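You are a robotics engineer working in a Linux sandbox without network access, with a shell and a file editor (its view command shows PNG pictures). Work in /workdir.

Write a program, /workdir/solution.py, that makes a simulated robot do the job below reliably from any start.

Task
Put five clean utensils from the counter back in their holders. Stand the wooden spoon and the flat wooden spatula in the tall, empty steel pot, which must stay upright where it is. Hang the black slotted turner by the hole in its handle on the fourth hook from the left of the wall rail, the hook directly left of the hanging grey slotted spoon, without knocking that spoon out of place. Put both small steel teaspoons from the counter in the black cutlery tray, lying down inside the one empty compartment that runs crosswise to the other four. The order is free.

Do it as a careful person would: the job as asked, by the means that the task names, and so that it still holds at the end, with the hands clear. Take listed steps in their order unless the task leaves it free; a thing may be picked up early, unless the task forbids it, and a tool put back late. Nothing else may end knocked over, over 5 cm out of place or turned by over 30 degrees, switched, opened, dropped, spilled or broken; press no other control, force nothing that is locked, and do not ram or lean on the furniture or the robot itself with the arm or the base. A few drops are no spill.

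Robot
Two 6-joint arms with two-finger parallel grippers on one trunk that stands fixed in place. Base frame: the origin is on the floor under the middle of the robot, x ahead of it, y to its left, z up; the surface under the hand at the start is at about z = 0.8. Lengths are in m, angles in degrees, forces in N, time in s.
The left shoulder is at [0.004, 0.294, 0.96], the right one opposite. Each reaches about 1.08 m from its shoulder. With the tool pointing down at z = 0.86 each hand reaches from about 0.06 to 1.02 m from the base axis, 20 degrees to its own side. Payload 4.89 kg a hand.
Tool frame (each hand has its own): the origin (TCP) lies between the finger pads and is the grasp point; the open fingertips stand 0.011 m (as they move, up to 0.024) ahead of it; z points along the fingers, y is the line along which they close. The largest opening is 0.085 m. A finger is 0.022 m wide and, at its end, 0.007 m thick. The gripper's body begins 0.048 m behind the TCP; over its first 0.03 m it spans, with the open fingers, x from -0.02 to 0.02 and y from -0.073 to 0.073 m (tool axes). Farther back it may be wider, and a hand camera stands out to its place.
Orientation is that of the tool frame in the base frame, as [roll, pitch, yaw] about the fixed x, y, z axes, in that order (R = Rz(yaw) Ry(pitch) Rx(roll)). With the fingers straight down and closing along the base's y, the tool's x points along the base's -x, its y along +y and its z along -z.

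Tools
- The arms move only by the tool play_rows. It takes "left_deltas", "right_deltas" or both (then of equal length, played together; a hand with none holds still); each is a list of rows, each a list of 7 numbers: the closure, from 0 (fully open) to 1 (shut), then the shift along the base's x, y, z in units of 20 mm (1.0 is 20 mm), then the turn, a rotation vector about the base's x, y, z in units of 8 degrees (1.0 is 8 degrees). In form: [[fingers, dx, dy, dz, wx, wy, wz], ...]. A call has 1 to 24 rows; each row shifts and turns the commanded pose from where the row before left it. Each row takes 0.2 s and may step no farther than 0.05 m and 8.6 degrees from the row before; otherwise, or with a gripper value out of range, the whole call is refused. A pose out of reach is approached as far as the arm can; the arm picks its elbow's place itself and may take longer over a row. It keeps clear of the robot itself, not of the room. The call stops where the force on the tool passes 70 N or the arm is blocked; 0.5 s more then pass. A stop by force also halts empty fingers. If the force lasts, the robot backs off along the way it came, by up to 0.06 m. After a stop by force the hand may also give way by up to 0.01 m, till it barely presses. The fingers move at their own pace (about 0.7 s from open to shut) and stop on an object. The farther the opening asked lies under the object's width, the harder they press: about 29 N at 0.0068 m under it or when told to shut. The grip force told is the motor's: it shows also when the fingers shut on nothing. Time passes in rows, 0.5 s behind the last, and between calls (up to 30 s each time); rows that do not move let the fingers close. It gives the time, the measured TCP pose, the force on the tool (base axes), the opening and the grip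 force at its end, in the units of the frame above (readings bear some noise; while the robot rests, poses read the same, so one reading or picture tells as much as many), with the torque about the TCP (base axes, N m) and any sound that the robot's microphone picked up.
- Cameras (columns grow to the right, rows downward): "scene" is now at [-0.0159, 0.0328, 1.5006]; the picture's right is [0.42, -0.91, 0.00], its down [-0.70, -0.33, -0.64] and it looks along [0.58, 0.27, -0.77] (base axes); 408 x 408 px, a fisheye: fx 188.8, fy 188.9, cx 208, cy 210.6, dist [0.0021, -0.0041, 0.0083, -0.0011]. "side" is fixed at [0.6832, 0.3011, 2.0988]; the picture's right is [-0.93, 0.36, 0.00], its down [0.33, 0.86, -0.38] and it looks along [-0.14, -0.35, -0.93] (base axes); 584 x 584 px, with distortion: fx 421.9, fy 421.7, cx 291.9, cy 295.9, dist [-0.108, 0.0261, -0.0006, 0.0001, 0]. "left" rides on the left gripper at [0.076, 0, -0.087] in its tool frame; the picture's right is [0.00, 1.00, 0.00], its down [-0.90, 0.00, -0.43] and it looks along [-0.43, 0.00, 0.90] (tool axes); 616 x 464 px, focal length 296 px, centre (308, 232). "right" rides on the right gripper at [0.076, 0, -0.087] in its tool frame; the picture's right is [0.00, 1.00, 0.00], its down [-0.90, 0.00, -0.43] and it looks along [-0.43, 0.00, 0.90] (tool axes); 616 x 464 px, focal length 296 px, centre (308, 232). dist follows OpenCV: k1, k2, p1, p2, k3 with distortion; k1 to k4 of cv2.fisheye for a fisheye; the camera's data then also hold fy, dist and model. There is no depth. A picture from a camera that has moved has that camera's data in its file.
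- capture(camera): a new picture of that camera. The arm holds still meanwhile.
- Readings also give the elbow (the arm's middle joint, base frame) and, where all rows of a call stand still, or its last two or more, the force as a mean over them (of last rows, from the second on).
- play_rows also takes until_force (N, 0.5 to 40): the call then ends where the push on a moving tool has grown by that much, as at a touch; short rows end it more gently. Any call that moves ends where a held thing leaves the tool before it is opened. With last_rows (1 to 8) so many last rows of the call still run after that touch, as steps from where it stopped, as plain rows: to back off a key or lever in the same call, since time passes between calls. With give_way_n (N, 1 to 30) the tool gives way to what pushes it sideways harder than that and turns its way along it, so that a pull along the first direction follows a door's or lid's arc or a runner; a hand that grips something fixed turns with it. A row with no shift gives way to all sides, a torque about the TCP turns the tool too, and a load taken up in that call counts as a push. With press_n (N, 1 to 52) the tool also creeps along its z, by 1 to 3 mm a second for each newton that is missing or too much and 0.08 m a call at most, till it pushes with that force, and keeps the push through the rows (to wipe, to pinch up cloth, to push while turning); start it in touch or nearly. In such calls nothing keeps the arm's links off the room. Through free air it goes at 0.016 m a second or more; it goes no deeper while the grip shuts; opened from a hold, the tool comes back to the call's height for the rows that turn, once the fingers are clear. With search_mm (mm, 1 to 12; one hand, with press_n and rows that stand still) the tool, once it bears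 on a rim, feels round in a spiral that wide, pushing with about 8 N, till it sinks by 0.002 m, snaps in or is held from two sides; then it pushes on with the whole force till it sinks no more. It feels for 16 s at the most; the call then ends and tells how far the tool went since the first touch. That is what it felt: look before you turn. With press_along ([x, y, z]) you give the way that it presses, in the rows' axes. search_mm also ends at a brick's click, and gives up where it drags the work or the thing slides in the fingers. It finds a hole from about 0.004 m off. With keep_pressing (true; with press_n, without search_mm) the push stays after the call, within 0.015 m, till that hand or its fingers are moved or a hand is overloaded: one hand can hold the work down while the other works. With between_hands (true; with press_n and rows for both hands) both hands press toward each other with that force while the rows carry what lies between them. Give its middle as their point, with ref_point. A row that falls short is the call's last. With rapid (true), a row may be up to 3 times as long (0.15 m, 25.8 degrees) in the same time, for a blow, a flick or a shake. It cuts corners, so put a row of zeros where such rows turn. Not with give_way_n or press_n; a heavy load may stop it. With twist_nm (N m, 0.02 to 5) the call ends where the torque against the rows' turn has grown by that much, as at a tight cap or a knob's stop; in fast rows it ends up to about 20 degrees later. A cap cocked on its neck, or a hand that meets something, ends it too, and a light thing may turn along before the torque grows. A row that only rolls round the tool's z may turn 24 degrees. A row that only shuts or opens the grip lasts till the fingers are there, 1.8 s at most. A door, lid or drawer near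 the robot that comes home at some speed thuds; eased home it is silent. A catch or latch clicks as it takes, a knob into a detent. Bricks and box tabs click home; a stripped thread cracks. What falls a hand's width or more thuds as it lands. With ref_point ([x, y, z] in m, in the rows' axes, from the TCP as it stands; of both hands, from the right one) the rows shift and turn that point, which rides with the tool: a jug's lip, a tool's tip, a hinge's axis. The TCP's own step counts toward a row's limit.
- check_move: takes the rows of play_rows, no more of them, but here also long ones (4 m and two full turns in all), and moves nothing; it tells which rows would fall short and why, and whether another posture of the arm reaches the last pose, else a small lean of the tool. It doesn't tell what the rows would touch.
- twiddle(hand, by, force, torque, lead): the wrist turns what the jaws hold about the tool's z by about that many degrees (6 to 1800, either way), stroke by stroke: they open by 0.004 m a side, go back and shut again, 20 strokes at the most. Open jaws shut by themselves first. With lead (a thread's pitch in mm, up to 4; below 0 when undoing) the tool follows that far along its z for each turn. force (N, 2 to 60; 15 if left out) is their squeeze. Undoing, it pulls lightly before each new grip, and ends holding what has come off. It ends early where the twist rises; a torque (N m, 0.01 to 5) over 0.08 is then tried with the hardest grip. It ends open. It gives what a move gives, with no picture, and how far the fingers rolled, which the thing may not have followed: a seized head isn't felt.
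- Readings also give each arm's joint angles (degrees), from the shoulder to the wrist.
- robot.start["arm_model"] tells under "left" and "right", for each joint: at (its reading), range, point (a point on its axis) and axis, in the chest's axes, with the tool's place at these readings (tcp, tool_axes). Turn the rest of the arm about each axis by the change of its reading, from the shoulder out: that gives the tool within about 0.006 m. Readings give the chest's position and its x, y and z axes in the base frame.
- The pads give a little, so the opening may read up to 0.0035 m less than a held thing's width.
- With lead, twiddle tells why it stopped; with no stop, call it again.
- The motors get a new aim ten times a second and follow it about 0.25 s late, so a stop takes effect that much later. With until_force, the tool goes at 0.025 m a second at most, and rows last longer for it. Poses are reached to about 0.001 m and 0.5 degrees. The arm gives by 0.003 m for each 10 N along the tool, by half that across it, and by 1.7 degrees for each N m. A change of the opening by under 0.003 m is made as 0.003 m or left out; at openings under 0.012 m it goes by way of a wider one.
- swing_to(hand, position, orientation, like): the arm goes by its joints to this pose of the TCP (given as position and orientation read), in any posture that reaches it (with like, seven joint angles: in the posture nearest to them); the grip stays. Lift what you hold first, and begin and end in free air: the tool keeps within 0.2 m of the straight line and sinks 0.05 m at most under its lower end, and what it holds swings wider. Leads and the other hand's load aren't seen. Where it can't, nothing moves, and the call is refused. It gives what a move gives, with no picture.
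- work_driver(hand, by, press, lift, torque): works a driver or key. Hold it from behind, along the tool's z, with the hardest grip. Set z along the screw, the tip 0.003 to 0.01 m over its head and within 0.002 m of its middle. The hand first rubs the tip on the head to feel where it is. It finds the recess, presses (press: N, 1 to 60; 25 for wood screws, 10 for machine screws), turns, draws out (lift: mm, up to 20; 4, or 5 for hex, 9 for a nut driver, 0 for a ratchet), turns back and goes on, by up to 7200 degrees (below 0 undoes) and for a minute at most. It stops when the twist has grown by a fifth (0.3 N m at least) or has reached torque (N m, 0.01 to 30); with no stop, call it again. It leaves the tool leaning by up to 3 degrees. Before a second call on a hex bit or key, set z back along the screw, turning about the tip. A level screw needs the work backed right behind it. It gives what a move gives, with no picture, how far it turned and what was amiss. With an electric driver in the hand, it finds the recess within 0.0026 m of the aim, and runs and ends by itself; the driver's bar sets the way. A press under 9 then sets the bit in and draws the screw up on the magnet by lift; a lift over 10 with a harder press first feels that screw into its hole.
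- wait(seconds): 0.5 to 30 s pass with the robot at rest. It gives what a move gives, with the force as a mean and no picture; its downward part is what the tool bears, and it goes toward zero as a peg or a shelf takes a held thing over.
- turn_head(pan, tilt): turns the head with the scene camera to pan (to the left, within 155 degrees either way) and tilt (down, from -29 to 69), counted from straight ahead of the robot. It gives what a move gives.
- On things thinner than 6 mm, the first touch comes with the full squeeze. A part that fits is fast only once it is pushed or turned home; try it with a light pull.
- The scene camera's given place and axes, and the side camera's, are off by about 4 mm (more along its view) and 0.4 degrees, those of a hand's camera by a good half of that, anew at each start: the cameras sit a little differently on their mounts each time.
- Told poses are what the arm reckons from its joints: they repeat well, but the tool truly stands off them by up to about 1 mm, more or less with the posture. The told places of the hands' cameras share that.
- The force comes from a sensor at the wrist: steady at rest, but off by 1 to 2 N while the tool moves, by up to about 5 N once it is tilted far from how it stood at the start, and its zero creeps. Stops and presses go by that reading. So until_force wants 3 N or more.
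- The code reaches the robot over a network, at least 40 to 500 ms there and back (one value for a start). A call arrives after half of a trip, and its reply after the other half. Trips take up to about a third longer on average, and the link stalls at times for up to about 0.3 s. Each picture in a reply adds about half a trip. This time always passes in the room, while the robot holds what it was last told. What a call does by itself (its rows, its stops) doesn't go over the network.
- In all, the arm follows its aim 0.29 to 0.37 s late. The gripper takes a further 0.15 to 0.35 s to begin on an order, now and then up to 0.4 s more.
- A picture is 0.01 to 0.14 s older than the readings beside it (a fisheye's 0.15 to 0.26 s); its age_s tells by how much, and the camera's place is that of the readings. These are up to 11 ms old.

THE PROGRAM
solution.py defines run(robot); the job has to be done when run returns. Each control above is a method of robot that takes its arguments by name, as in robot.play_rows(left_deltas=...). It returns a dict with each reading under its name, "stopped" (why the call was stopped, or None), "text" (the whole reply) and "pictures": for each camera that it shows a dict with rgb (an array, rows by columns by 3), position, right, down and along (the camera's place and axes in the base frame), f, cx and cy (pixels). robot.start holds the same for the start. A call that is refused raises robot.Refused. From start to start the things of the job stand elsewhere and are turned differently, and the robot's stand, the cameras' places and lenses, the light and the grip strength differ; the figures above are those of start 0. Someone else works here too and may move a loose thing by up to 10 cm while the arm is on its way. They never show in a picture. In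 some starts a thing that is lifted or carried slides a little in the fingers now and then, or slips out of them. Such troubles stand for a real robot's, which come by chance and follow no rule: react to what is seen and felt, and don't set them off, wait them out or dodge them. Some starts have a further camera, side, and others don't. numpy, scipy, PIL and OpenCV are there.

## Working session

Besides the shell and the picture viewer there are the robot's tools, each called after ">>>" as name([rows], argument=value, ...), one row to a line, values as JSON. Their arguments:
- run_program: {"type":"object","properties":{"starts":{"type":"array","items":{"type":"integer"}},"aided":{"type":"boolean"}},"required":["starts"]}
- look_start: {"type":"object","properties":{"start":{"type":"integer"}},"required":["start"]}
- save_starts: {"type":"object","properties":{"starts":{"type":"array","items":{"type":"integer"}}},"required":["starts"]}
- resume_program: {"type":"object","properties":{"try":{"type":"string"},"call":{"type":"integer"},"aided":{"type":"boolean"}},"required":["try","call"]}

Start 0 reads:
clock: 0.0
left_position: [0.3628, 0.1373, 1.4746]
left_orientation: [-179.9, 0.0, 179.9]
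left_contact_force: [0.0, 0.0, 0.0]
left_torque: [0.0, 0.0, 0.0]
left_gripper_width: 0.0851
left_gripper_force: 0.0
left_joint angles: [24.1, 14.4, 0.0, 14.0, 28.4, 89.9, 24.1]
left_elbow: [0.1541, 0.37, 1.372]
right_position: [0.36, -0.1447, 1.475]
right_orientation: [180.0, 0.1, 180.0]
right_contact_force: [0.0, 0.0, 0.0]
right_torque: [0.0, 0.0, 0.0]
right_gripper_width: 0.0851
right_gripper_force: 0.1
right_joint angles: [23.3, 12.5, 0.0, 16.7, 29.4, 90.0, 23.3]
right_elbow: [0.1419, -0.377, 1.3749]
chest position: [0.0, 0.0002, 0.96]
chest axes: [[1.0, 0.0, 0.0], [0.0, 1.0, 0.0], [0.0, 0.0, 1.0]]
head pan, tilt: [25.1, 50.4]
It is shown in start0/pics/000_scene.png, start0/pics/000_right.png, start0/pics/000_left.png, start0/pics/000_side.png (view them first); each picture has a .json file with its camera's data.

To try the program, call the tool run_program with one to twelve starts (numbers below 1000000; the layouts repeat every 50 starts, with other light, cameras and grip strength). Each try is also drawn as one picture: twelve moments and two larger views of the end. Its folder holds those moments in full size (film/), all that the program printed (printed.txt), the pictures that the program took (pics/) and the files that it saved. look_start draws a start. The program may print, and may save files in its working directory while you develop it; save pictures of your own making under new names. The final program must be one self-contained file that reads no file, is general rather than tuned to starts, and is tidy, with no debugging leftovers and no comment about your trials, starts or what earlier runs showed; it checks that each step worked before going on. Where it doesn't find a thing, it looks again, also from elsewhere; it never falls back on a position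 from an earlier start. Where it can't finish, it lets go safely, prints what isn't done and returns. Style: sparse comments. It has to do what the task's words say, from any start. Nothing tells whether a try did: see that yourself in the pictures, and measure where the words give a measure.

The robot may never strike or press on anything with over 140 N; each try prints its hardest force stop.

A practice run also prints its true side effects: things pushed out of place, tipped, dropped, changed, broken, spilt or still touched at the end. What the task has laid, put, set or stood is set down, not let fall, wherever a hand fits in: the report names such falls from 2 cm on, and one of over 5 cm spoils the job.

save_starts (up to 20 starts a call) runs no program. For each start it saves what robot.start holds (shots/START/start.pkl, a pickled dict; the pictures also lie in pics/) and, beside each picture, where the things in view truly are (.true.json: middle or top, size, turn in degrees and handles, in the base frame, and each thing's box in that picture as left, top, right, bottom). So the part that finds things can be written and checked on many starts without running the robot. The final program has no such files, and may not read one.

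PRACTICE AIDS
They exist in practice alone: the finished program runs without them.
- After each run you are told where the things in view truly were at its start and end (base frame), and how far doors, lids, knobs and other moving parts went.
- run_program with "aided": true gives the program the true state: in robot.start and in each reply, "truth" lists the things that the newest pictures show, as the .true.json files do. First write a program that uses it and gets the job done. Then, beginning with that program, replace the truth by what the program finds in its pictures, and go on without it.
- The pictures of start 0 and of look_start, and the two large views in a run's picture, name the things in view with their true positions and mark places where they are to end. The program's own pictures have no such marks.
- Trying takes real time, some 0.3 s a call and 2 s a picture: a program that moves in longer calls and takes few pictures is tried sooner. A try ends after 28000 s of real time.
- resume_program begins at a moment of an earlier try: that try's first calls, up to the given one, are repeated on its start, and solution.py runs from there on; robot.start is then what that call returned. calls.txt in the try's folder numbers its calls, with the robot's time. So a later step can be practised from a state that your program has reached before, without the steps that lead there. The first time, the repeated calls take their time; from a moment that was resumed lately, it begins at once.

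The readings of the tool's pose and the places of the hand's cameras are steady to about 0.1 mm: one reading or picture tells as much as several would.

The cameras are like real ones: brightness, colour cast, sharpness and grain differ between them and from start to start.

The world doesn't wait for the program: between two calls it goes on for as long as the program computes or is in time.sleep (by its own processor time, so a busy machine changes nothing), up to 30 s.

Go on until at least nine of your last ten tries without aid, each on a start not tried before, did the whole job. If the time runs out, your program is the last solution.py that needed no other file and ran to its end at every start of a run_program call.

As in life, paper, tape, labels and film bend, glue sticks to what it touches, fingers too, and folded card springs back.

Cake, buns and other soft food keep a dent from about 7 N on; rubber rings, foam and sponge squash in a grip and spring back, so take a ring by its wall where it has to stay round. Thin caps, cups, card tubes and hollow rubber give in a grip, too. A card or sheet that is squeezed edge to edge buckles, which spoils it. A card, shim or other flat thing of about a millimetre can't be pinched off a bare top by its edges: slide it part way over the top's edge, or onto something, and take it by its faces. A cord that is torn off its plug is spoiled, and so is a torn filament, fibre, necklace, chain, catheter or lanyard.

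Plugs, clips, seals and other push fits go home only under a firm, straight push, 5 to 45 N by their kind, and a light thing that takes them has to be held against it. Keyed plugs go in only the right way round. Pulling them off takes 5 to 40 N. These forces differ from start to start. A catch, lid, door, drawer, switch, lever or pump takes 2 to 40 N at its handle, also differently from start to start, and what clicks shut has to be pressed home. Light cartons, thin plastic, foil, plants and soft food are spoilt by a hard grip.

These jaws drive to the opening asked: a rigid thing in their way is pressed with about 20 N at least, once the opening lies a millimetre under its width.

```bash
cd /workdir; ls -laR . | head -50; for f in start0/pics/*.json; do echo $f; cat $f; echo; done; nproc; free -g; python3 -c "import cv2, scipy, numpy; print(cv2.__version__, scipy.__version__, numpy.__version__)"; pip list 2>/dev/null
```

```text
.:
total 16
drwxr-xr-x  4 agent agent 4096 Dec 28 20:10 .
drwxr-xr-x 22 root  root  4096 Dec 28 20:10 ..
drwxr-xr-x  2 agent agent 4096 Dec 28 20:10 pics
drwxr-xr-x  3 agent agent 4096 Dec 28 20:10 start0

./pics:
total 8
drwxr-xr-x 2 agent agent 4096 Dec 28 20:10 .
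drwxr-xr-x 4 agent agent 4096 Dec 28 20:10 ..

./start0:
total 12
drwxr-xr-x 3 agent agent 4096 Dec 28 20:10 .
drwxr-xr-x 4 agent agent 4096 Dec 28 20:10 ..
drwxr-xr-x 2 agent agent 4096 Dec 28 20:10 pics

./start0/pics:
total 1480
drwxr-xr-x 2 agent agent   4096 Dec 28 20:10 .
drwxr-xr-x 3 agent agent   4096 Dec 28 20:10 ..
-rw-r--r-- 1 agent agent    195 Jan  1  1970 000_left.json
-rw-r--r-- 1 agent agent 422931 Jan  1  1970 000_left.png
-rw-r--r-- 1 agent agent    195 Jan  1  1970 000_right.json
-rw-r--r-- 1 agent agent 368736 Jan  1  1970 000_right.png
-rw-r--r-- 1 agent agent    275 Jan  1  1970 000_scene.json
-rw-r--r-- 1 agent agent 240359 Jan  1  1970 000_scene.png
-rw-r--r-- 1 agent agent    275 Jan  1  1970 000_side.json
-rw-r--r-- 1 agent agent 448011 Jan  1  1970 000_side.png
start0/pics/000_left.json
{"position": [0.2876, 0.1371, 1.5612], "right": [0.0002, 1.0, 0.0009], "down": [0.9025, -0.0005, 0.4308], "along": [0.4308, 0.0007, -0.9025], "f": 295.7, "cx": 308.0, "cy": 232.0, "age_s": 0.024}
start0/pics/000_right.json
{"position": [0.2842, -0.1442, 1.5621], "right": [-0.0014, 1.0, 0.002], "down": [0.9019, 0.0004, 0.4319], "along": [0.4319, 0.0024, -0.9019], "f": 295.7, "cx": 308.0, "cy": 232.0, "age_s": 0.032}
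start0/pics/000_scene.json
{"position": [-0.0159, 0.0328, 1.5006], "right": [0.4246, -0.9054, 0.0], "down": [-0.6977, -0.3272, -0.6373], "along": [0.577, 0.2706, -0.7706], "f": 188.8, "cx": 208.0, "cy": 210.6, "fy": 188.9, "dist": [0.0021, -0.0041, 0.0083, -0.0011], "model": "fisheye", "age_s": 0.169}
start0/pics/000_side.json
{"position": [0.6832, 0.3011, 2.0988], "right": [-0.9333, 0.359, 0.0], "down": [0.3321, 0.8634, -0.3798], "along": [-0.1364, -0.3545, -0.9251], "f": 421.9, "cx": 291.9, "cy": 295.9, "fy": 421.7, "dist": [-0.108, 0.0261, -0.0006, 0.0001, 0], "model": "radial", "age_s": 0.083}
2
               total        used        free      shared  buff/cache   available
Mem:               3           0           3           0           0           3
Swap:              0           0           0
4.12.0 1.16.1 2.3.5
```

View /workdir/start0/pics/000_scene.png

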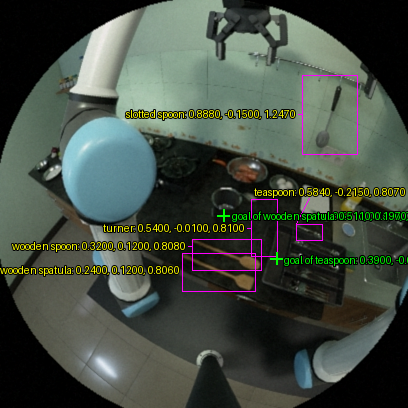

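View /workdir/start0/pics/000_right.png

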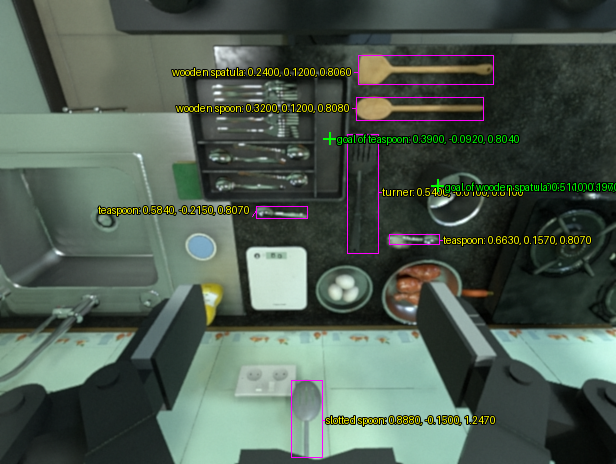

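View /workdir/start0/pics/000_left.png

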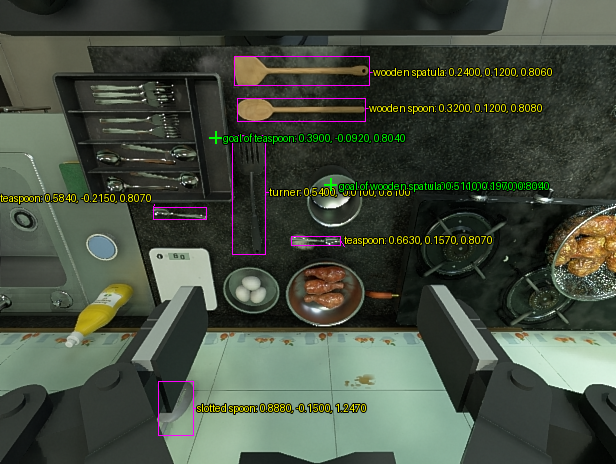

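View /workdir/start0/pics/000_side.png

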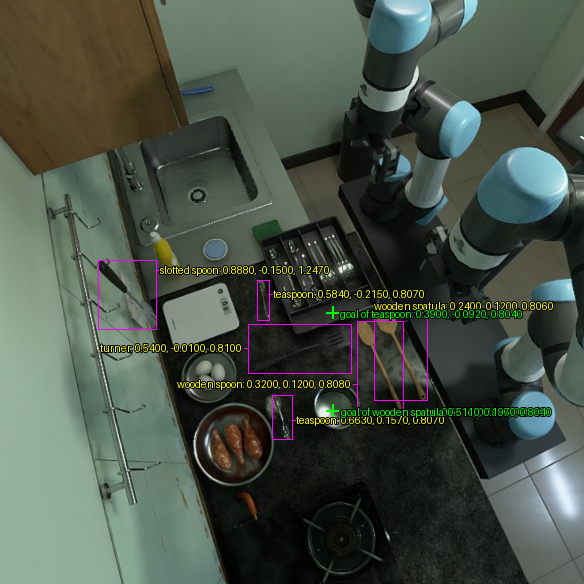

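>>> save_starts(starts=[0,1,2,3,4,5,6,7,8,9,10,11,12,13,14,15,16,17,18,19])

```text
shots/0: start.pkl, pics/000_scene.true.json, pics/000_right.true.json, pics/000_left.true.json, pics/000_side.true.json
shots/1: start.pkl, pics/000_scene.true.json, pics/000_right.true.json, pics/000_left.true.json, pics/000_side.true.json
shots/2: start.pkl, pics/000_scene.true.json, pics/000_right.true.json, pics/000_left.true.json, pics/000_side.true.json
shots/3: start.pkl, pics/000_scene.true.json, pics/000_right.true.json, pics/000_left.true.json, pics/000_side.true.json
shots/4: start.pkl, pics/000_scene.true.json, pics/000_right.true.json, pics/000_left.true.json, pics/000_side.true.json
shots/5: start.pkl, pics/000_scene.true.json, pics/000_right.true.json, pics/000_left.true.json, pics/000_side.true.json
shots/6: start.pkl, pics/000_scene.true.json, pics/000_right.true.json, pics/000_left.true.json, pics/000_side.true.json
shots/7: start.pkl, pics/000_scene.true.json, pics/000_right.true.json, pics/000_left.true.json, pics/000_side.true.json
shots/8: start.pkl, pics/000_scene.true.json, pics/000_right.true.json, pics/000_left.true.json, pics/000_side.true.json
shots/9: start.pkl, pics/000_scene.true.json, pics/000_right.true.json, pics/000_left.true.json, pics/000_side.true.json
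shots/10: start.pkl, pics/000_scene.true.json, pics/000_right.true.json, pics/000_left.true.json, pics/000_side.true.json
shots/11: start.pkl, pics/000_scene.true.json, pics/000_right.true.json, pics/000_left.true.json, pics/000_side.true.json
shots/12: start.pkl, pics/000_scene.true.json, pics/000_right.true.json, pics/000_left.true.json, pics/000_side.true.json
shots/13: start.pkl, pics/000_scene.true.json, pics/000_right.true.json, pics/000_left.true.json, pics/000_side.true.json
shots/14: start.pkl, pics/000_scene.true.json, pics/000_right.true.json, pics/000_left.true.json, pics/000_side.true.json
shots/15: start.pkl, pics/000_scene.true.json, pics/000_right.true.json, pics/000_left.true.json, pics/000_side.true.json
shots/16: start.pkl, pics/000_scene.true.json, pics/000_right.true.json, pics/000_left.true.json, pics/000_side.true.json
shots/17: start.pkl, pics/000_scene.true.json, pics/000_right.true.json, pics/000_left.true.json, pics/000_side.true.json
shots/18: start.pkl, pics/000_scene.true.json, pics/000_right.true.json, pics/000_left.true.json, pics/000_side.true.json
shots/19: start.pkl, pics/000_scene.true.json, pics/000_right.true.json, pics/000_left.true.json, pics/000_side.true.json
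```

>>> save_starts(starts=[20,21,22,23,24,25,26,27,28,29,30,31,32,33,34,35,36,37,38,39])

```text
shots/20: start.pkl, pics/000_scene.true.json, pics/000_right.true.json, pics/000_left.true.json, pics/000_side.true.json
shots/21: start.pkl, pics/000_scene.true.json, pics/000_right.true.json, pics/000_left.true.json, pics/000_side.true.json
shots/22: start.pkl, pics/000_scene.true.json, pics/000_right.true.json, pics/000_left.true.json, pics/000_side.true.json
shots/23: start.pkl, pics/000_scene.true.json, pics/000_right.true.json, pics/000_left.true.json, pics/000_side.true.json
shots/24: start.pkl, pics/000_scene.true.json, pics/000_right.true.json, pics/000_left.true.json, pics/000_side.true.json
shots/25: start.pkl, pics/000_scene.true.json, pics/000_right.true.json, pics/000_left.true.json, pics/000_side.true.json
shots/26: start.pkl, pics/000_scene.true.json, pics/000_right.true.json, pics/000_left.true.json, pics/000_side.true.json
shots/27: start.pkl, pics/000_scene.true.json, pics/000_right.true.json, pics/000_left.true.json, pics/000_side.true.json
shots/28: start.pkl, pics/000_scene.true.json, pics/000_right.true.json, pics/000_left.true.json, pics/000_side.true.json
shots/29: start.pkl, pics/000_scene.true.json, pics/000_right.true.json, pics/000_left.true.json, pics/000_side.true.json
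shots/30: start.pkl, pics/000_scene.true.json, pics/000_right.true.json, pics/000_left.true.json, pics/000_side.true.json
shots/31: start.pkl, pics/000_scene.true.json, pics/000_right.true.json, pics/000_left.true.json, pics/000_side.true.json
shots/32: start.pkl, pics/000_scene.true.json, pics/000_right.true.json, pics/000_left.true.json, pics/000_side.true.json
shots/33: start.pkl, pics/000_scene.true.json, pics/000_right.true.json, pics/000_left.true.json, pics/000_side.true.json
shots/34: start.pkl, pics/000_scene.true.json, pics/000_right.true.json, pics/000_left.true.json, pics/000_side.true.json
shots/35: start.pkl, pics/000_scene.true.json, pics/000_right.true.json, pics/000_left.true.json, pics/000_side.true.json
shots/36: start.pkl, pics/000_scene.true.json, pics/000_right.true.json, pics/000_left.true.json, pics/000_side.true.json
shots/37: start.pkl, pics/000_scene.true.json, pics/000_right.true.json, pics/000_left.true.json, pics/000_side.true.json
shots/38: start.pkl, pics/000_scene.true.json, pics/000_right.true.json, pics/000_left.true.json, pics/000_side.true.json
shots/39: start.pkl, pics/000_scene.true.json, pics/000_right.true.json, pics/000_left.true.json, pics/000_side.true.json
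```

```bash
cd /workdir; mkdir -p dev view; cat > dev/summ.py <<'E'
import pickle, json, glob, numpy as np, os
for s in sorted(int(x) for x in os.listdir('shots')):
    d=pickle.load(open(f'shots/{s}/start.pkl','rb'))
    th={}
    for f in glob.glob(f'shots/{s}/pics/*.true.json'):
        for t in json.load(open(f))['things']:
            th[(t['name'],tuple(t.get('centre',t.get('top'))))]=t
    print(s, d['left_position'], d['right_position'], d['head pan, tilt'], list(d['pictures']), d['pictures']['left']['f'], d['pictures']['left']['rgb'].shape, d['chest position'])
    for k in sorted(th):
        t=th[k]; print('    ',k[0],k[1],t['size'],t['yaw'],t.get('tilt',''))
E
python3 dev/summ.py | head -210
```

```text
0 [0.3628, 0.1373, 1.4746] [0.36, -0.1447, 1.475] [25.1, 50.4] ['scene', 'right', 'left', 'side'] 295.7 (464, 616, 3) [0.0, 0.0002, 0.96]
     cutlery tray (0.39, -0.092, 0.804) [0.262, 0.056] 0.0 
     fourth utensil rail hook (0.887, -0.057, 1.405) [0.008, 0.015] -90.0 
     oil pot (0.511, 0.197, 0.804) [0.085, 0.085] -5.0 
     slotted spoon (0.888, -0.15, 1.247) [0.324, 0.066, 0.023] 173.0 92
     teaspoon (0.584, -0.215, 0.807) [0.14, 0.029, 0.014] -100.0 0
     teaspoon (0.663, 0.157, 0.807) [0.14, 0.029, 0.014] 89.0 0
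     turner (0.54, -0.01, 0.81) [0.327, 0.077, 0.019] -180.0 0
     wooden spatula (0.24, 0.12, 0.806) [0.297, 0.057, 0.011] -90.0 0
     wooden spoon (0.32, 0.12, 0.808) [0.299, 0.048, 0.016] -90.0 0
1 [0.3192, 0.2194, 1.4746] [0.5126, -0.2817, 1.2292] [-1.1, 48.1] ['scene', 'right', 'left', 'side'] 295.7 (464, 616, 3) [-0.0001, 0.0, 0.9599]
     cutlery tray (0.44, -0.18, 0.825) [0.29, 0.36, 0.05] 0.0 0
     cutlery tray (0.44, -0.042, 0.804) [0.262, 0.056] 0.0 
     fork (0.419, -0.213, 0.815) [0.195, 0.025, 0.022] 89.0 0
     fourth utensil rail hook (0.937, -0.007, 1.405) [0.008, 0.015] -90.0 
     oil pot (0.524, 0.265, 0.804) [0.085, 0.085] -40.0 
     slotted spoon (0.938, -0.1, 1.247) [0.324, 0.066, 0.023] 173.0 92
     soup spoon (0.529, -0.183, 0.813) [0.177, 0.045, 0.018] 84.0 0
     soup spoon (0.555, -0.243, 0.813) [0.177, 0.045, 0.018] -96.0 0Traceback (most recent call last):
  File "/workdir/dev/summ.py", line 10, in <module>
    t=th[k]; print('    ',k[0],k[1],t['size'],t['yaw'],t.get('tilt',''))
                                    ~^^^^^^^^
KeyError: 'size'
```

```bash
cd /workdir; cat > dev/summ.py <<'E'
import pickle, json, glob, numpy as np, os
for s in sorted(int(x) for x in os.listdir('shots')):
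    d=pickle.load(open(f'shots/{s}/start.pkl','rb'))
    th={}
    for f in glob.glob(f'shots/{s}/pics/*.true.json'):
        for t in json.load(open(f))['things']:
            th[(t['name'],tuple(t.get('centre',t.get('top',()))))]=t
    print(s, d['left_position'],d['left_orientation'], d['right_position'], d['right_orientation'], d['head pan, tilt'], list(d['pictures']), d['pictures']['left']['f'], d['pictures']['left']['rgb'].shape, d['chest position'])
    if s in (1,2):
      for k in sorted(th):
        t=th[k]; print('    ',{a:b for a,b in t.items() if a!='box'})
E
python3 dev/summ.py | head -210
```

```text
0 [0.3628, 0.1373, 1.4746] [-179.9, 0.0, 179.9] [0.36, -0.1447, 1.475] [180.0, 0.1, 180.0] [25.1, 50.4] ['scene', 'right', 'left', 'side'] 295.7 (464, 616, 3) [0.0, 0.0002, 0.96]
1 [0.3192, 0.2194, 1.4746] [180.0, 0.0, -179.9] [0.5126, -0.2817, 1.2292] [-179.9, 0.0, -180.0] [-1.1, 48.1] ['scene', 'right', 'left', 'side'] 295.7 (464, 616, 3) [-0.0001, 0.0, 0.9599]
     {'name': 'cutlery tray', 'centre': [0.44, -0.18, 0.825], 'size': [0.29, 0.36, 0.05], 'yaw': 0.0, 'tilt': 0, 'foot_top_z': [0.8, 0.85]}
     {'name': 'cutlery tray', 'top': [0.44, -0.042, 0.804], 'size': [0.262, 0.056], 'yaw': 0.0}
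     {'name': 'fork', 'centre': [0.419, -0.213, 0.815], 'size': [0.195, 0.025, 0.022], 'yaw': 89.0, 'tilt': 0, 'foot_top_z': [0.804, 0.826], 'handles': [[0.419, -0.24, 0.811]]}
     {'name': 'fourth utensil rail hook', 'top': [0.937, -0.007, 1.405], 'size': [0.008, 0.015], 'yaw': -90.0}
     {'name': 'oil pot', 'top': [0.524, 0.265, 0.804], 'size': [0.085, 0.085], 'yaw': -40.0}
     {'name': 'slotted spoon', 'centre': [0.938, -0.1, 1.247], 'size': [0.324, 0.066, 0.023], 'yaw': 173.0, 'tilt': 92, 'foot_top_z': [1.085, 1.41], 'handles': [[0.939, -0.1, 1.351]]}
     {'name': 'soup spoon', 'centre': [0.529, -0.183, 0.813], 'size': [0.177, 0.045, 0.018], 'yaw': 84.0, 'tilt': 0, 'foot_top_z': [0.804, 0.822], 'handles': [[0.527, -0.208, 0.813]]}
     {'name': 'soup spoon', 'centre': [0.555, -0.243, 0.813], 'size': [0.177, 0.045, 0.018], 'yaw': -96.0, 'tilt': 0, 'foot_top_z': [0.804, 0.822], 'handles': [[0.557, -0.218, 0.813]]}
     {'name': 'sponge', 'centre': [0.538, -0.395, 0.816], 'corners': [[0.583, -0.425, 0.829], [0.583, -0.365, 0.803], [0.493, -0.365, 0.803], [0.493, -0.425, 0.803]], 'top_z': 0.832}
     {'name': 'spoon', 'centre': [0.462, -0.183, 0.813], 'size': [0.189, 0.039, 0.018], 'yaw': 84.0, 'tilt': 0, 'foot_top_z': [0.804, 0.822], 'handles': [[0.46, -0.209, 0.812]]}
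     {'name': 'spoon', 'centre': [0.486, -0.243, 0.813], 'size': [0.189, 0.039, 0.018], 'yaw': -96.0, 'tilt': 0, 'foot_top_z': [0.804, 0.822], 'handles': [[0.488, -0.217, 0.812]]}
     {'name': 'teaspoon', 'centre': [0.55, 0.13, 0.807], 'size': [0.14, 0.029, 0.014], 'yaw': -180.0, 'tilt': 0, 'foot_top_z': [0.8, 0.814], 'handles': [[0.569, 0.13, 0.807]]}
     {'name': 'teaspoon', 'centre': [0.63, -0.211, 0.807], 'size': [0.14, 0.029, 0.014], 'yaw': -95.0, 'tilt': 0, 'foot_top_z': [0.8, 0.814], 'handles': [[0.631, -0.192, 0.807]]}
     {'name': 'turner', 'centre': [0.59, 0.04, 0.81], 'size': [0.327, 0.077, 0.019], 'yaw': -180.0, 'tilt': 0, 'foot_top_z': [0.8, 0.819], 'handles': [[0.695, 0.04, 0.809]]}
     {'name': 'wooden spatula', 'centre': [0.29, 0.17, 0.806], 'size': [0.297, 0.057, 0.011], 'yaw': -90.0, 'tilt': 0, 'foot_top_z': [0.8, 0.811], 'handles': [[0.29, 0.231, 0.806]]}
     {'name': 'wooden spoon', 'centre': [0.387, 0.269, 0.808], 'size': [0.299, 0.048, 0.016], 'yaw': -89.0, 'tilt': 0, 'foot_top_z': [0.8, 0.816], 'handles': [[0.386, 0.328, 0.806]]}
2 [0.3639, 0.1352, 1.4747] [180.0, 0.0, -180.0] [0.5122, -0.2812, 1.2294] [179.9, 0.0, -180.0] [-8.8, 52.2] ['scene', 'right', 'left', 'side'] 295.7 (464, 616, 3) [-0.0002, 0.0001, 0.9601]
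     {'name': 'cutlery tray', 'centre': [0.39, -0.23, 0.825], 'size': [0.29, 0.36, 0.05], 'yaw': 0.0, 'tilt': 0, 'foot_top_z': [0.8, 0.85]}
     {'name': 'cutlery tray', 'top': [0.39, -0.092, 0.804], 'size': [0.262, 0.056], 'yaw': 0.0}
     {'name': 'fork', 'centre': [0.369, -0.263, 0.815], 'size': [0.195, 0.025, 0.022], 'yaw': 89.0, 'tilt': 0, 'foot_top_z': [0.804, 0.826], 'handles': [[0.369, -0.29, 0.811]]}
     {'name': 'fourth utensil rail hook', 'top': [0.887, -0.057, 1.405], 'size': [0.008, 0.015], 'yaw': -90.0}
     {'name': 'oil pot', 'top': [0.554, 0.218, 0.804], 'size': [0.085, 0.085], 'yaw': 5.0}
     {'name': 'slotted spoon', 'centre': [0.888, -0.15, 1.247], 'size': [0.324, 0.066, 0.023], 'yaw': 173.0, 'tilt': 92, 'foot_top_z': [1.085, 1.41], 'handles': [[0.889, -0.15, 1.351]]}
     {'name': 'soup spoon', 'centre': [0.479, -0.233, 0.813], 'size': [0.177, 0.045, 0.018], 'yaw': 84.0, 'tilt': 0, 'foot_top_z': [0.804, 0.822], 'handles': [[0.477, -0.258, 0.813]]}
     {'name': 'soup spoon', 'centre': [0.505, -0.293, 0.813], 'size': [0.177, 0.045, 0.018], 'yaw': -96.0, 'tilt': 0, 'foot_top_z': [0.804, 0.822], 'handles': [[0.507, -0.268, 0.813]]}
     {'name': 'sponge', 'centre': [0.488, -0.445, 0.816], 'corners': [[0.533, -0.475, 0.829], [0.533, -0.415, 0.803], [0.443, -0.415, 0.803], [0.443, -0.475, 0.803]], 'top_z': 0.832}
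     {'name': 'spoon', 'centre': [0.412, -0.233, 0.813], 'size': [0.189, 0.039, 0.018], 'yaw': 84.0, 'tilt': 0, 'foot_top_z': [0.804, 0.822], 'handles': [[0.41, -0.259, 0.812]]}
     {'name': 'spoon', 'centre': [0.436, -0.293, 0.813], 'size': [0.189, 0.039, 0.018], 'yaw': -96.0, 'tilt': 0, 'foot_top_z': [0.804, 0.822], 'handles': [[0.438, -0.267, 0.812]]}
     {'name': 'teaspoon', 'centre': [0.566, 0.096, 0.807], 'size': [0.14, 0.029, 0.014], 'yaw': 170.0, 'tilt': 0, 'foot_top_z': [0.8, 0.814], 'handles': [[0.585, 0.093, 0.807]]}
     {'name': 'teaspoon', 'centre': [0.598, -0.154, 0.807], 'size': [0.14, 0.029, 0.014], 'yaw': 93.0, 'tilt': 0, 'foot_top_z': [0.8, 0.814], 'handles': [[0.599, -0.173, 0.807]]}
     {'name': 'turner', 'centre': [0.54, -0.01, 0.81], 'size': [0.327, 0.077, 0.019], 'yaw': -180.0, 'tilt': 0, 'foot_top_z': [0.8, 0.819], 'handles': [[0.645, -0.01, 0.809]]}
     {'name': 'wooden spatula', 'centre': [0.235, 0.168, 0.806], 'size': [0.297, 0.057, 0.011], 'yaw': 84.0, 'tilt': 0, 'foot_top_z': [0.8, 0.811], 'handles': [[0.229, 0.107, 0.806]]}
     {'name': 'wooden spoon', 'centre': [0.32, 0.12, 0.808], 'size': [0.299, 0.048, 0.016], 'yaw': -90.0, 'tilt': 0, 'foot_top_z': [0.8, 0.816], 'handles': [[0.32, 0.179, 0.806]]}
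3 [0.3637, 0.1353, 1.4747] [-180.0, 0.0, -180.0] [0.3352, -0.1961, 1.4752] [180.0, 0.2, 180.0] [-8.7, 41.6] ['scene', 'right', 'left', 'side'] 295.7 (464, 616, 3) [-0.0, -0.0001, 0.9599]
4 [0.354, 0.1578, 1.4748] [180.0, 0.0, 179.9] [0.3541, -0.1586, 1.4748] [180.0, 0.0, -180.0] [24.6, 53.4] ['scene', 'right', 'left', 'side'] 295.7 (464, 616, 3) [0.0, 0.0001, 0.96]
5 [0.5127, 0.2818, 1.2295] [-180.0, 0.0, -180.0] [0.3563, -0.1533, 1.4741] [180.0, -0.1, -180.0] [-0.3, 38.1] ['scene', 'right', 'left', 'side'] 295.7 (464, 616, 3) [-0.0001, -0.0, 0.9601]
6 [0.3435, 0.1803, 1.4743] [-180.0, -0.1, 180.0] [0.3628, -0.1384, 1.4743] [180.0, 0.0, 179.9] [13.4, 44.2] ['scene', 'right', 'left', 'side'] 295.7 (464, 616, 3) [0.0002, -0.0, 0.9602]
7 [0.3219, 0.2167, 1.4749] [-180.0, 0.0, 180.0] [0.5129, -0.2822, 1.2297] [180.0, 0.0, -180.0] [25.6, 46.2] ['scene', 'right', 'left', 'side'] 295.7 (464, 616, 3) [-0.0, 0.0001, 0.9601]
8 [0.3519, 0.1636, 1.4749] [-179.9, 0.0, -179.9] [0.3638, -0.1351, 1.4745] [180.0, 0.0, -180.0] [4.4, 41.0] ['scene', 'right', 'left', 'side'] 295.7 (464, 616, 3) [-0.0001, 0.0001, 0.96]
9 [0.3383, 0.1897, 1.474] [179.8, 0.1, 179.5] [0.3516, -0.1635, 1.4746] [180.0, 0.0, -180.0] [-3.0, 36.0] ['scene', 'right', 'left', 'side'] 295.7 (464, 616, 3) [0.0, 0.0002, 0.96]
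10 [0.3538, 0.1592, 1.4749] [-180.0, 0.0, -180.0] [0.5128, -0.2819, 1.2293] [180.0, 0.0, 180.0] [-7.2, 45.7] ['scene', 'right', 'left', 'side'] 295.7 (464, 616, 3) [-0.0002, 0.0001, 0.9599]
11 [0.3476, 0.1733, 1.474] [180.0, -0.1, -180.0] [0.3691, -0.1201, 1.4741] [-180.0, 0.0, 180.0] [24.2, 57.8] ['scene', 'right', 'left', 'side'] 295.7 (464, 616, 3) [-0.0, 0.0001, 0.96]
12 [0.3553, 0.1564, 1.4744] [-180.0, 0.0, 180.0] [0.5126, -0.2817, 1.2296] [180.0, 0.0, -180.0] [-9.2, 46.5] ['scene', 'right', 'left', 'side'] 295.7 (464, 616, 3) [0.0001, -0.0001, 0.9602]
13 [0.3692, 0.1193, 1.4746] [-179.9, 0.2, -180.0] [0.3407, -0.1856, 1.4746] [-180.0, 0.0, -180.0] [17.8, 31.1] ['scene', 'right', 'left', 'side'] 295.7 (464, 616, 3) [0.0001, -0.0, 0.96]
14 [0.3372, 0.1914, 1.4747] [180.0, 0.0, 179.9] [0.3626, -0.1379, 1.4743] [180.0, 0.0, 180.0] [30.5, 44.9] ['scene', 'right', 'left', 'side'] 295.7 (464, 616, 3) [-0.0, -0.0, 0.96]
15 [0.3173, 0.2234, 1.4749] [-180.0, 0.0, 180.0] [0.5127, -0.2819, 1.2295] [-180.0, 0.0, 180.0] [7.0, 53.0] ['scene', 'right', 'left', 'side'] 295.7 (464, 616, 3) [0.0, 0.0001, 0.9601]
16 [0.3547, 0.1572, 1.4746] [180.0, 0.0, 180.0] [0.3689, -0.1199, 1.4744] [179.9, 0.1, 180.0] [1.4, 34.2] ['scene', 'right', 'left', 'side'] 295.7 (464, 616, 3) [0.0, -0.0001, 0.96]
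17 [0.3543, 0.1566, 1.4754] [180.0, 0.1, 179.9] [0.3499, -0.1676, 1.4742] [-180.0, 0.0, 180.0] [8.1, 52.8] ['scene', 'right', 'left', 'side'] 295.7 (464, 616, 3) [-0.0002, -0.0001, 0.96]
18 [0.3612, 0.1429, 1.4745] [180.0, 0.0, 180.0] [0.3467, -0.1747, 1.4747] [180.0, 0.0, -180.0] [-9.8, 32.0] ['scene', 'right', 'left', 'side'] 295.7 (464, 616, 3) [-0.0001, 0.0001, 0.9602]
19 [0.3559, 0.1543, 1.4745] [180.0, 0.0, 180.0] [0.3465, -0.1744, 1.474] [-179.9, 0.0, -179.9] [-10.1, 49.7] ['scene', 'right', 'left', 'side'] 295.7 (464, 616, 3) [-0.0, -0.0, 0.9602]
20 [0.3551, 0.1567, 1.4746] [180.0, 0.0, -180.0] [0.3694, -0.1184, 1.4736] [-179.9, 0.2, -180.0] [27.7, 53.9] ['scene', 'right', 'left', 'side'] 295.7 (464, 616, 3) [-0.0001, 0.0001, 0.9598]
21 [0.3618, 0.1401, 1.4745] [180.0, 0.0, -180.0] [0.3695, -0.118, 1.4736] [179.9, 0.1, 180.0] [-3.1, 50.3] ['scene', 'right', 'left', 'side'] 295.7 (464, 616, 3) [0.0002, 0.0001, 0.96]
22 [0.3453, 0.176, 1.475] [180.0, 0.0, 180.0] [0.5124, -0.2823, 1.2296] [-180.0, 0.1, 179.9] [20.0, 34.7] ['scene', 'right', 'left', 'side'] 295.7 (464, 616, 3) [0.0001, -0.0001, 0.9601]
23 [0.3477, 0.1725, 1.4748] [-180.0, 0.0, -180.0] [0.5127, -0.2822, 1.2294] [180.0, 0.0, 180.0] [20.1, 32.6] ['scene', 'right', 'left', 'side'] 295.7 (464, 616, 3) [-0.0001, -0.0001, 0.9601]
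24 [0.5124, 0.2817, 1.2292] [-179.9, -0.1, -180.0] [0.3368, -0.1921, 1.4747] [180.0, 0.0, 180.0] [18.7, 50.0] ['scene', 'right', 'left', 'side'] 295.7 (464, 616, 3) [-0.0001, -0.0001, 0.9599]
25 [0.3371, 0.1922, 1.4749] [-180.0, 0.0, 180.0] [0.5124, -0.2819, 1.2299] [-180.0, 0.0, 180.0] [-6.2, 41.5] ['scene', 'right', 'left', 'side'] 295.7 (464, 616, 3) [-0.0001, 0.0001, 0.96]
26 [0.3676, 0.1248, 1.4747] [180.0, 0.0, 180.0] [0.3539, -0.1594, 1.4746] [180.0, 0.1, 180.0] [-23.9, 47.2] ['scene', 'right', 'left', 'side'] 295.7 (464, 616, 3) [0.0, 0.0001, 0.9601]
27 [0.3446, 0.1788, 1.4748] [180.0, 0.0, 179.9] [0.3526, -0.1623, 1.4745] [179.9, -0.1, 179.8] [-16.1, 42.8] ['scene', 'right', 'left', 'side'] 295.7 (464, 616, 3) [0.0, -0.0, 0.9598]
28 [0.3556, 0.1554, 1.4745] [180.0, 0.0, -180.0] [0.3307, -0.2027, 1.475] [-180.0, 0.0, -180.0] [-18.4, 38.0] ['scene', 'right', 'left', 'side'] 295.7 (464, 616, 3) [-0.0001, -0.0001, 0.9601]
29 [0.3656, 0.1302, 1.4742] [180.0, -0.1, 180.0] [0.352, -0.1634, 1.4749] [180.0, 0.0, 180.0] [2.2, 42.2] ['scene', 'right', 'left', 'side'] 295.7 (464, 616, 3) [0.0002, 0.0001, 0.9601]
30 [0.3455, 0.1774, 1.4746] [179.9, 0.0, 179.9] [0.5126, -0.2816, 1.2292] [-180.0, 0.0, -179.9] [17.9, 51.1] ['scene', 'right', 'left', 'side'] 295.7 (464, 616, 3) [-0.0003, -0.0001, 0.96]
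31 [0.3472, 0.1734, 1.4745] [-180.0, 0.0, 180.0] [0.3442, -0.1774, 1.4745] [180.0, 0.0, -179.7] [20.5, 47.3] ['scene', 'right', 'left', 'side'] 295.7 (464, 616, 3) [0.0001, -0.0001, 0.96]
32 [0.345, 0.1776, 1.4747] [-180.0, 0.0, -180.0] [0.361, -0.1421, 1.4746] [-180.0, 0.0, -180.0] [26.6, 54.9] ['scene', 'right', 'left', 'side'] 295.7 (464, 616, 3) [-0.0, -0.0002, 0.9599]
33 [0.3501, 0.1674, 1.4749] [180.0, 0.0, -180.0] [0.3495, -0.1679, 1.4749] [180.0, 0.1, -180.0] [3.0, 37.4] ['scene', 'right', 'left', 'side'] 295.7 (464, 616, 3) [-0.0001, -0.0, 0.96]
34 [0.3585, 0.1475, 1.475] [-180.0, 0.0, -180.0] [0.3582, -0.1498, 1.4745] [-180.0, 0.0, -180.0] [7.6, 33.7] ['scene', 'right', 'left', 'side'] 295.7 (464, 616, 3) [-0.0002, -0.0, 0.9602]
35 [0.3693, 0.1175, 1.4739] [-179.9, 0.1, 180.0] [0.3256, -0.2116, 1.4747] [179.9, 0.1, 179.9] [-0.2, 32.5] ['scene', 'right', 'left', 'side'] 295.7 (464, 616, 3) [0.0, -0.0, 0.9602]
36 [0.344, 0.18, 1.4744] [180.0, 0.0, -179.9] [0.5125, -0.282, 1.2298] [179.9, 0.1, 179.9] [21.5, 60.4] ['scene', 'right', 'left', 'side'] 295.7 (464, 616, 3) [0.0001, -0.0, 0.96]
37 [0.3458, 0.1761, 1.4749] [180.0, 0.0, 180.0] [0.3574, -0.1489, 1.4749] [-180.0, 0.0, -179.9] [21.0, 53.2] ['scene', 'right', 'left', 'side'] 295.7 (464, 616, 3) [-0.0001, -0.0, 0.96]
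38 [0.358, 0.1508, 1.4739] [179.9, -0.1, -180.0] [0.3468, -0.1737, 1.4751] [179.9, 0.1, 180.0] [-8.2, 44.4] ['scene', 'right', 'left', 'side'] 295.7 (464, 616, 3) [0.0001, 0.0, 0.96]
39 [0.3465, 0.1749, 1.4752] [180.0, 0.1, 180.0] [0.3676, -0.1241, 1.4744] [-180.0, 0.0, -180.0] [26.5, 56.0] ['scene', 'right', 'left', 'side'] 295.7 (464, 616, 3) [0.0001, -0.0, 0.9602]
```

```bash
cd /workdir; cat > dev/common.py <<'E'
import pickle, json, glob, numpy as np, os, cv2
def load(s):
    return pickle.load(open(f'/workdir/shots/{s}/start.pkl','rb'))
def truth(s):
    th={}
    for f in glob.glob(f'/workdir/shots/{s}/pics/*.true.json'):
        for t in json.load(open(f))['things']:
            th[(t['name'],tuple(t.get('centre',t.get('top',()))))]=t
    return [th[k] for k in sorted(th)]
def grid(ims,cols,scale=1):
    h=max(i.shape[0] for i in ims); w=max(i.shape[1] for i in ims)
    rows=(len(ims)+cols-1)//cols
    o=np.zeros((rows*h,cols*w,3),np.uint8)
    for k,i in enumerate(ims):
        if i.ndim==2: i=np.dstack([i]*3)
        o[k//cols*h:k//cols*h+i.shape[0],k%cols*w:k%cols*w+i.shape[1]]=i
    if scale!=1: o=cv2.resize(o,None,fx=scale,fy=scale,interpolation=cv2.INTER_CUBIC if scale>1 else cv2.INTER_AREA)
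    return o
def save(n,im): cv2.imwrite('/workdir/view/'+n+'.png',np.ascontiguousarray(im[...,::-1]) if im.ndim==3 else im)
E
cat > dev/t1.py <<'E'
from common import *
for s in range(40):
    T=truth(s); o=f'{s:2d} '
    h=[t for t in T if 'hook' in t['name']]
    o+=f"hook {h[0]['top'] if h else None} {h[0]['yaw'] if h else ''}"
    for n,a in [('cutlery tray','tray'),('oil pot','pot'),('turner','tur'),('wooden spoon','wsp'),('wooden spatula','wsa'),('teaspoon','tea')]:
        for t in T:
            if t['name']==n and (n!='cutlery tray' or 'top' in t):
                p=t.get('centre',t.get('top')); o+=f" |{a} {p[0]:.2f} {p[1]:.2f} {t['yaw']:.0f}"
    print(o)
names=set()
for s in range(40):
    for t in truth(s): names.add((t['name'],tuple(t.get('size',()))))
print(sorted(names))
save('a',grid([load(s)['pictures']['left']['rgb'] for s in range(9)],3))
E
cd dev; python3 t1.py
```

```text
 0 hook [0.887, -0.057, 1.405] -90.0 |tray 0.39 -0.09 0 |pot 0.51 0.20 -5 |tur 0.54 -0.01 -180 |wsp 0.32 0.12 -90 |wsa 0.24 0.12 -90 |tea 0.58 -0.21 -100 |tea 0.66 0.16 89
 1 hook [0.937, -0.007, 1.405] -90.0 |tray 0.44 -0.04 0 |pot 0.52 0.27 -40 |tur 0.59 0.04 -180 |wsp 0.39 0.27 -89 |wsa 0.29 0.17 -90 |tea 0.55 0.13 -180 |tea 0.63 -0.21 -95
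 2 hook [0.887, -0.057, 1.405] -90.0 |tray 0.39 -0.09 0 |pot 0.55 0.22 5 |tur 0.54 -0.01 -180 |wsp 0.32 0.12 -90 |wsa 0.23 0.17 84 |tea 0.57 0.10 170 |tea 0.60 -0.15 93
 3 hook [0.937, -0.107, 1.405] -90.0 |tray 0.44 -0.14 0 |pot 0.56 0.16 152 |tur 0.59 -0.06 -180 |wsp 0.37 0.13 -93 |wsa 0.29 0.07 -90 |tea 0.55 0.03 -180 |tea 0.62 -0.22 90
 4 hook [0.887, -0.057, 1.405] -90.0 |tray 0.39 -0.09 0 |pot 0.50 0.28 -160 |tur 0.52 0.03 177 |wsp 0.32 0.12 -90 |wsa 0.24 0.12 -90 |tea 0.47 0.11 0 |tea 0.61 -0.16 110
 5 hook [0.887, -0.107, 1.405] -90.0 |tray 0.39 -0.14 0 |pot 0.54 0.19 88 |tur 0.54 -0.06 180 |wsp 0.32 0.07 -90 |wsa 0.24 0.07 -90 |tea 0.48 0.06 -29 |tea 0.57 -0.31 92
 6 hook [0.887, -0.057, 1.405] -90.0 |tray 0.39 -0.09 0 |pot 0.45 0.27 101 |tur 0.54 -0.01 180 |wsp 0.32 0.12 -90 |wsa 0.24 0.12 -90 |tea 0.52 0.11 126 |tea 0.64 -0.24 -76
 7 hook [0.887, -0.007, 1.405] -90.0 |tray 0.39 -0.04 0 |pot 0.50 0.32 12 |tur 0.54 0.04 -180 |wsp 0.32 0.17 -90 |wsa 0.24 0.17 -90 |tea 0.59 -0.12 78 |tea 0.65 0.21 -102
 8 hook [0.887, -0.057, 1.405] -90.0 |tray 0.39 -0.09 0 |pot 0.45 0.23 105 |tur 0.54 -0.01 180 |wsp 0.32 0.12 -90 |wsa 0.24 0.12 -90 |tea 0.57 0.09 23 |tea 0.60 -0.22 -110
 9 hook [0.937, -0.057, 1.405] -90.0 |tray 0.44 -0.09 0 |pot 0.50 0.25 -136 |tur 0.59 -0.01 180 |wsp 0.37 0.12 -90 |wsa 0.29 0.12 -90 |tea 0.61 0.11 -175 |tea 0.67 -0.26 -121
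10 hook [0.937, -0.057, 1.405] -90.0 |tray 0.44 -0.09 0 |pot 0.56 0.27 21 |tur 0.59 -0.01 -180 |wsp 0.37 0.12 -90 |wsa 0.28 0.25 -81 |tea 0.51 0.10 42 |tea 0.64 -0.20 -103
11 hook [0.937, -0.057, 1.405] -90.0 |tray 0.44 -0.09 0 |pot 0.56 0.21 -102 |tur 0.59 -0.01 -180 |wsp 0.41 0.21 -102 |wsa 0.29 0.12 -90 |tea 0.68 -0.27 83 |tea 0.69 0.24 103
12 hook [0.937, -0.007, 1.405] -90.0 |tray 0.44 -0.04 0 |pot 0.51 0.27 -167 |tur 0.59 0.04 -180 |wsp 0.37 0.17 -90 |wsa 0.29 0.27 91 |tea 0.55 0.11 180 |tea 0.65 -0.25 -67
13 hook [0.937, -0.107, 1.405] -90.0 |tray 0.44 -0.14 0 |pot 0.50 0.15 42 |tur 0.59 -0.06 180 |wsp 0.37 0.07 -90 |wsa 0.29 0.07 -90 |tea 0.55 0.03 180 |tea 0.64 -0.34 92
14 hook [0.887, -0.007, 1.405] -90.0 |tray 0.39 -0.04 0 |pot 0.52 0.24 -5 |tur 0.54 0.04 180 |wsp 0.32 0.17 -90 |wsa 0.23 0.26 -96 |tea 0.50 0.13 180 |tea 0.60 -0.12 -68
15 hook [0.887, -0.007, 1.405] -90.0 |tray 0.39 -0.04 0 |pot 0.47 0.30 -112 |tur 0.54 0.04 -180 |wsp 0.32 0.17 -90 |wsa 0.24 0.17 -90 |tea 0.45 0.12 -8 |tea 0.64 -0.07 5
16 hook [0.937, -0.057, 1.405] -90.0 |tray 0.44 -0.09 0 |pot 0.63 0.20 -87 |tur 0.59 -0.01 -180 |wsp 0.38 0.15 -94 |wsa 0.29 0.12 -90 |tea 0.49 0.29 -68 |tea 0.66 -0.24 46
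17 hook [0.887, -0.107, 1.405] -90.0 |tray 0.39 -0.14 0 |pot 0.46 0.23 16 |tur 0.54 -0.06 180 |wsp 0.32 0.07 -90 |wsa 0.24 0.07 -90 |tea 0.59 -0.31 -69 |tea 0.65 0.13 -71
18 hook [0.887, -0.107, 1.405] -90.0 |tray 0.39 -0.14 0 |pot 0.54 0.20 -26 |tur 0.54 -0.06 -180 |wsp 0.32 0.07 -90 |wsa 0.24 0.11 89 |tea 0.52 0.06 -179 |tea 0.60 -0.22 79
19 hook [0.887, -0.057, 1.405] -90.0 |tray 0.39 -0.09 0 |pot 0.57 0.26 22 |tur 0.54 -0.01 -180 |wsp 0.32 0.12 -90 |wsa 0.24 0.12 -90 |tea 0.54 0.09 -168 |tea 0.65 -0.23 97
20 hook [0.887, -0.057, 1.405] -90.0 |tray 0.39 -0.09 0 |pot 0.57 0.27 -36 |tur 0.54 -0.01 180 |wsp 0.35 0.21 -83 |wsa 0.24 0.21 80 |tea 0.55 0.09 -160 |tea 0.66 -0.10 -12
21 hook [0.887, -0.057, 1.405] -90.0 |tray 0.39 -0.09 0 |pot 0.45 0.26 -24 |tur 0.54 -0.01 -180 |wsp 0.32 0.12 -90 |wsa 0.23 0.12 91 |tea 0.43 0.12 5 |tea 0.60 -0.13 -102
22 hook [0.937, -0.007, 1.405] -90.0 |tray 0.44 -0.04 0 |pot 0.62 0.32 -142 |tur 0.59 0.04 -180 |wsp 0.37 0.17 -90 |wsa 0.28 0.27 90 |tea 0.66 0.16 -9 |tea 0.66 -0.15 -95
23 hook [0.887, -0.007, 1.405] -90.0 |tray 0.39 -0.04 0 |pot 0.46 0.29 -124 |tur 0.54 0.04 -180 |wsp 0.32 0.17 -90 |wsa 0.24 0.17 -90 |tea 0.59 -0.18 108 |tea 0.60 0.14 170
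24 hook [0.937, -0.107, 1.405] -90.0 |tray 0.44 -0.14 0 |pot 0.62 0.22 150 |tur 0.59 -0.06 -180 |wsp 0.37 0.07 -90 |wsa 0.29 0.07 -90 |tea 0.50 0.13 94 |tea 0.64 -0.28 -84
25 hook [0.887, -0.007, 1.405] -90.0 |tray 0.39 -0.04 0 |pot 0.56 0.30 60 |tur 0.54 0.04 -180 |wsp 0.32 0.17 -90 |wsa 0.24 0.17 -90 |tea 0.47 0.17 171 |tea 0.65 -0.23 91
26 hook [0.887, -0.107, 1.405] -90.0 |tray 0.39 -0.14 0 |pot 0.48 0.22 -147 |tur 0.54 -0.06 180 |wsp 0.32 0.07 -90 |wsa 0.24 0.07 -90 |tea 0.59 0.07 -144 |tea 0.60 -0.30 -56
27 hook [0.937, -0.057, 1.405] -90.0 |tray 0.44 -0.09 0 |pot 0.60 0.27 -42 |tur 0.59 -0.01 180 |wsp 0.37 0.12 -90 |wsa 0.29 0.17 94 |tea 0.54 0.11 -172 |tea 0.64 -0.15 67
28 hook [0.887, -0.107, 1.405] -90.0 |tray 0.39 -0.14 0 |pot 0.47 0.17 -160 |tur 0.54 -0.06 180 |wsp 0.32 0.07 -90 |wsa 0.23 0.10 95 |tea 0.60 0.05 -172 |tea 0.62 -0.29 92
29 hook [0.887, -0.057, 1.405] -90.0 |tray 0.39 -0.09 0 |pot 0.51 0.24 129 |tur 0.54 -0.01 180 |wsp 0.32 0.12 -90 |wsa 0.24 0.12 -90 |tea 0.50 0.08 180 |tea 0.65 -0.21 88
30 hook [0.887, -0.057, 1.405] -90.0 |tray 0.39 -0.09 0 |pot 0.59 0.28 -164 |tur 0.54 -0.01 -180 |wsp 0.32 0.12 -90 |wsa 0.24 0.12 -90 |tea 0.51 0.11 179 |tea 0.62 -0.21 -125
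31 hook [0.937, -0.057, 1.405] -90.0 |tray 0.44 -0.09 0 |pot 0.65 0.19 23 |tur 0.59 -0.01 180 |wsp 0.37 0.12 -90 |wsa 0.29 0.14 -84 |tea 0.55 0.08 180 |tea 0.63 -0.22 80
32 hook [0.887, -0.007, 1.405] -90.0 |tray 0.39 -0.04 0 |pot 0.55 0.29 122 |tur 0.54 0.04 180 |wsp 0.32 0.17 -90 |wsa 0.24 0.17 -90 |tea 0.56 0.13 175 |tea 0.59 -0.18 110
33 hook [0.887, -0.107, 1.405] -90.0 |tray 0.39 -0.14 0 |pot 0.59 0.16 73 |tur 0.54 -0.06 180 |wsp 0.32 0.07 -90 |wsa 0.24 0.07 -90 |tea 0.45 0.20 96 |tea 0.58 -0.25 95
34 hook [0.937, -0.107, 1.405] -90.0 |tray 0.44 -0.14 0 |pot 0.59 0.21 -164 |tur 0.59 -0.06 180 |wsp 0.37 0.07 -90 |wsa 0.29 0.17 -87 |tea 0.53 0.04 166 |tea 0.67 -0.28 -104
35 hook [0.887, -0.107, 1.405] -90.0 |tray 0.39 -0.14 0 |pot 0.51 0.15 -45 |tur 0.54 -0.06 180 |wsp 0.32 0.07 -90 |wsa 0.24 0.07 -90 |tea 0.48 0.01 176 |tea 0.62 -0.31 60
36 hook [0.887, -0.057, 1.405] -90.0 |tray 0.39 -0.09 0 |pot 0.48 0.26 38 |tur 0.54 -0.01 -180 |wsp 0.32 0.12 -90 |wsa 0.24 0.14 97 |tea 0.61 0.09 -164 |tea 0.62 -0.15 -115
37 hook [0.887, -0.057, 1.405] -90.0 |tray 0.39 -0.09 0 |pot 0.56 0.24 85 |tur 0.54 -0.01 180 |wsp 0.32 0.12 -90 |wsa 0.24 0.12 -90 |tea 0.49 0.09 8 |tea 0.61 -0.22 79
38 hook [0.937, -0.107, 1.405] -90.0 |tray 0.44 -0.14 0 |pot 0.55 0.12 -1 |tur 0.59 -0.06 -180 |wsp 0.37 0.07 -90 |wsa 0.29 0.07 -90 |tea 0.55 0.03 -180 |tea 0.68 -0.28 92
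39 hook [0.887, -0.057, 1.405] -90.0 |tray 0.39 -0.09 0 |pot 0.57 0.24 115 |tur 0.54 -0.01 180 |wsp 0.32 0.12 -90 |wsa 0.24 0.12 -90 |tea 0.53 0.08 -11 |tea 0.62 -0.25 -62
[('cutlery tray', (0.262, 0.056)), ('cutlery tray', (0.29, 0.36, 0.05)), ('fork', (0.195, 0.025, 0.022)), ('fourth utensil rail hook', (0.008, 0.015)), ('oil pot', (0.085, 0.085)), ('pan support', (0.208, 0.208, 0.035)), ('right burner knob', ()), ('slotted spoon', (0.324, 0.066, 0.023)), ('soup spoon', (0.177, 0.045, 0.018)), ('sponge', ()), ('spoon', (0.189, 0.039, 0.018)), ('steel pot for used oil', (0.126, 0.126, 0.116)), ('teaspoon', (0.14, 0.029, 0.014)), ('turner', (0.327, 0.077, 0.019)), ('wooden spatula', (0.297, 0.057, 0.011)), ('wooden spoon', (0.299, 0.048, 0.016))]
```

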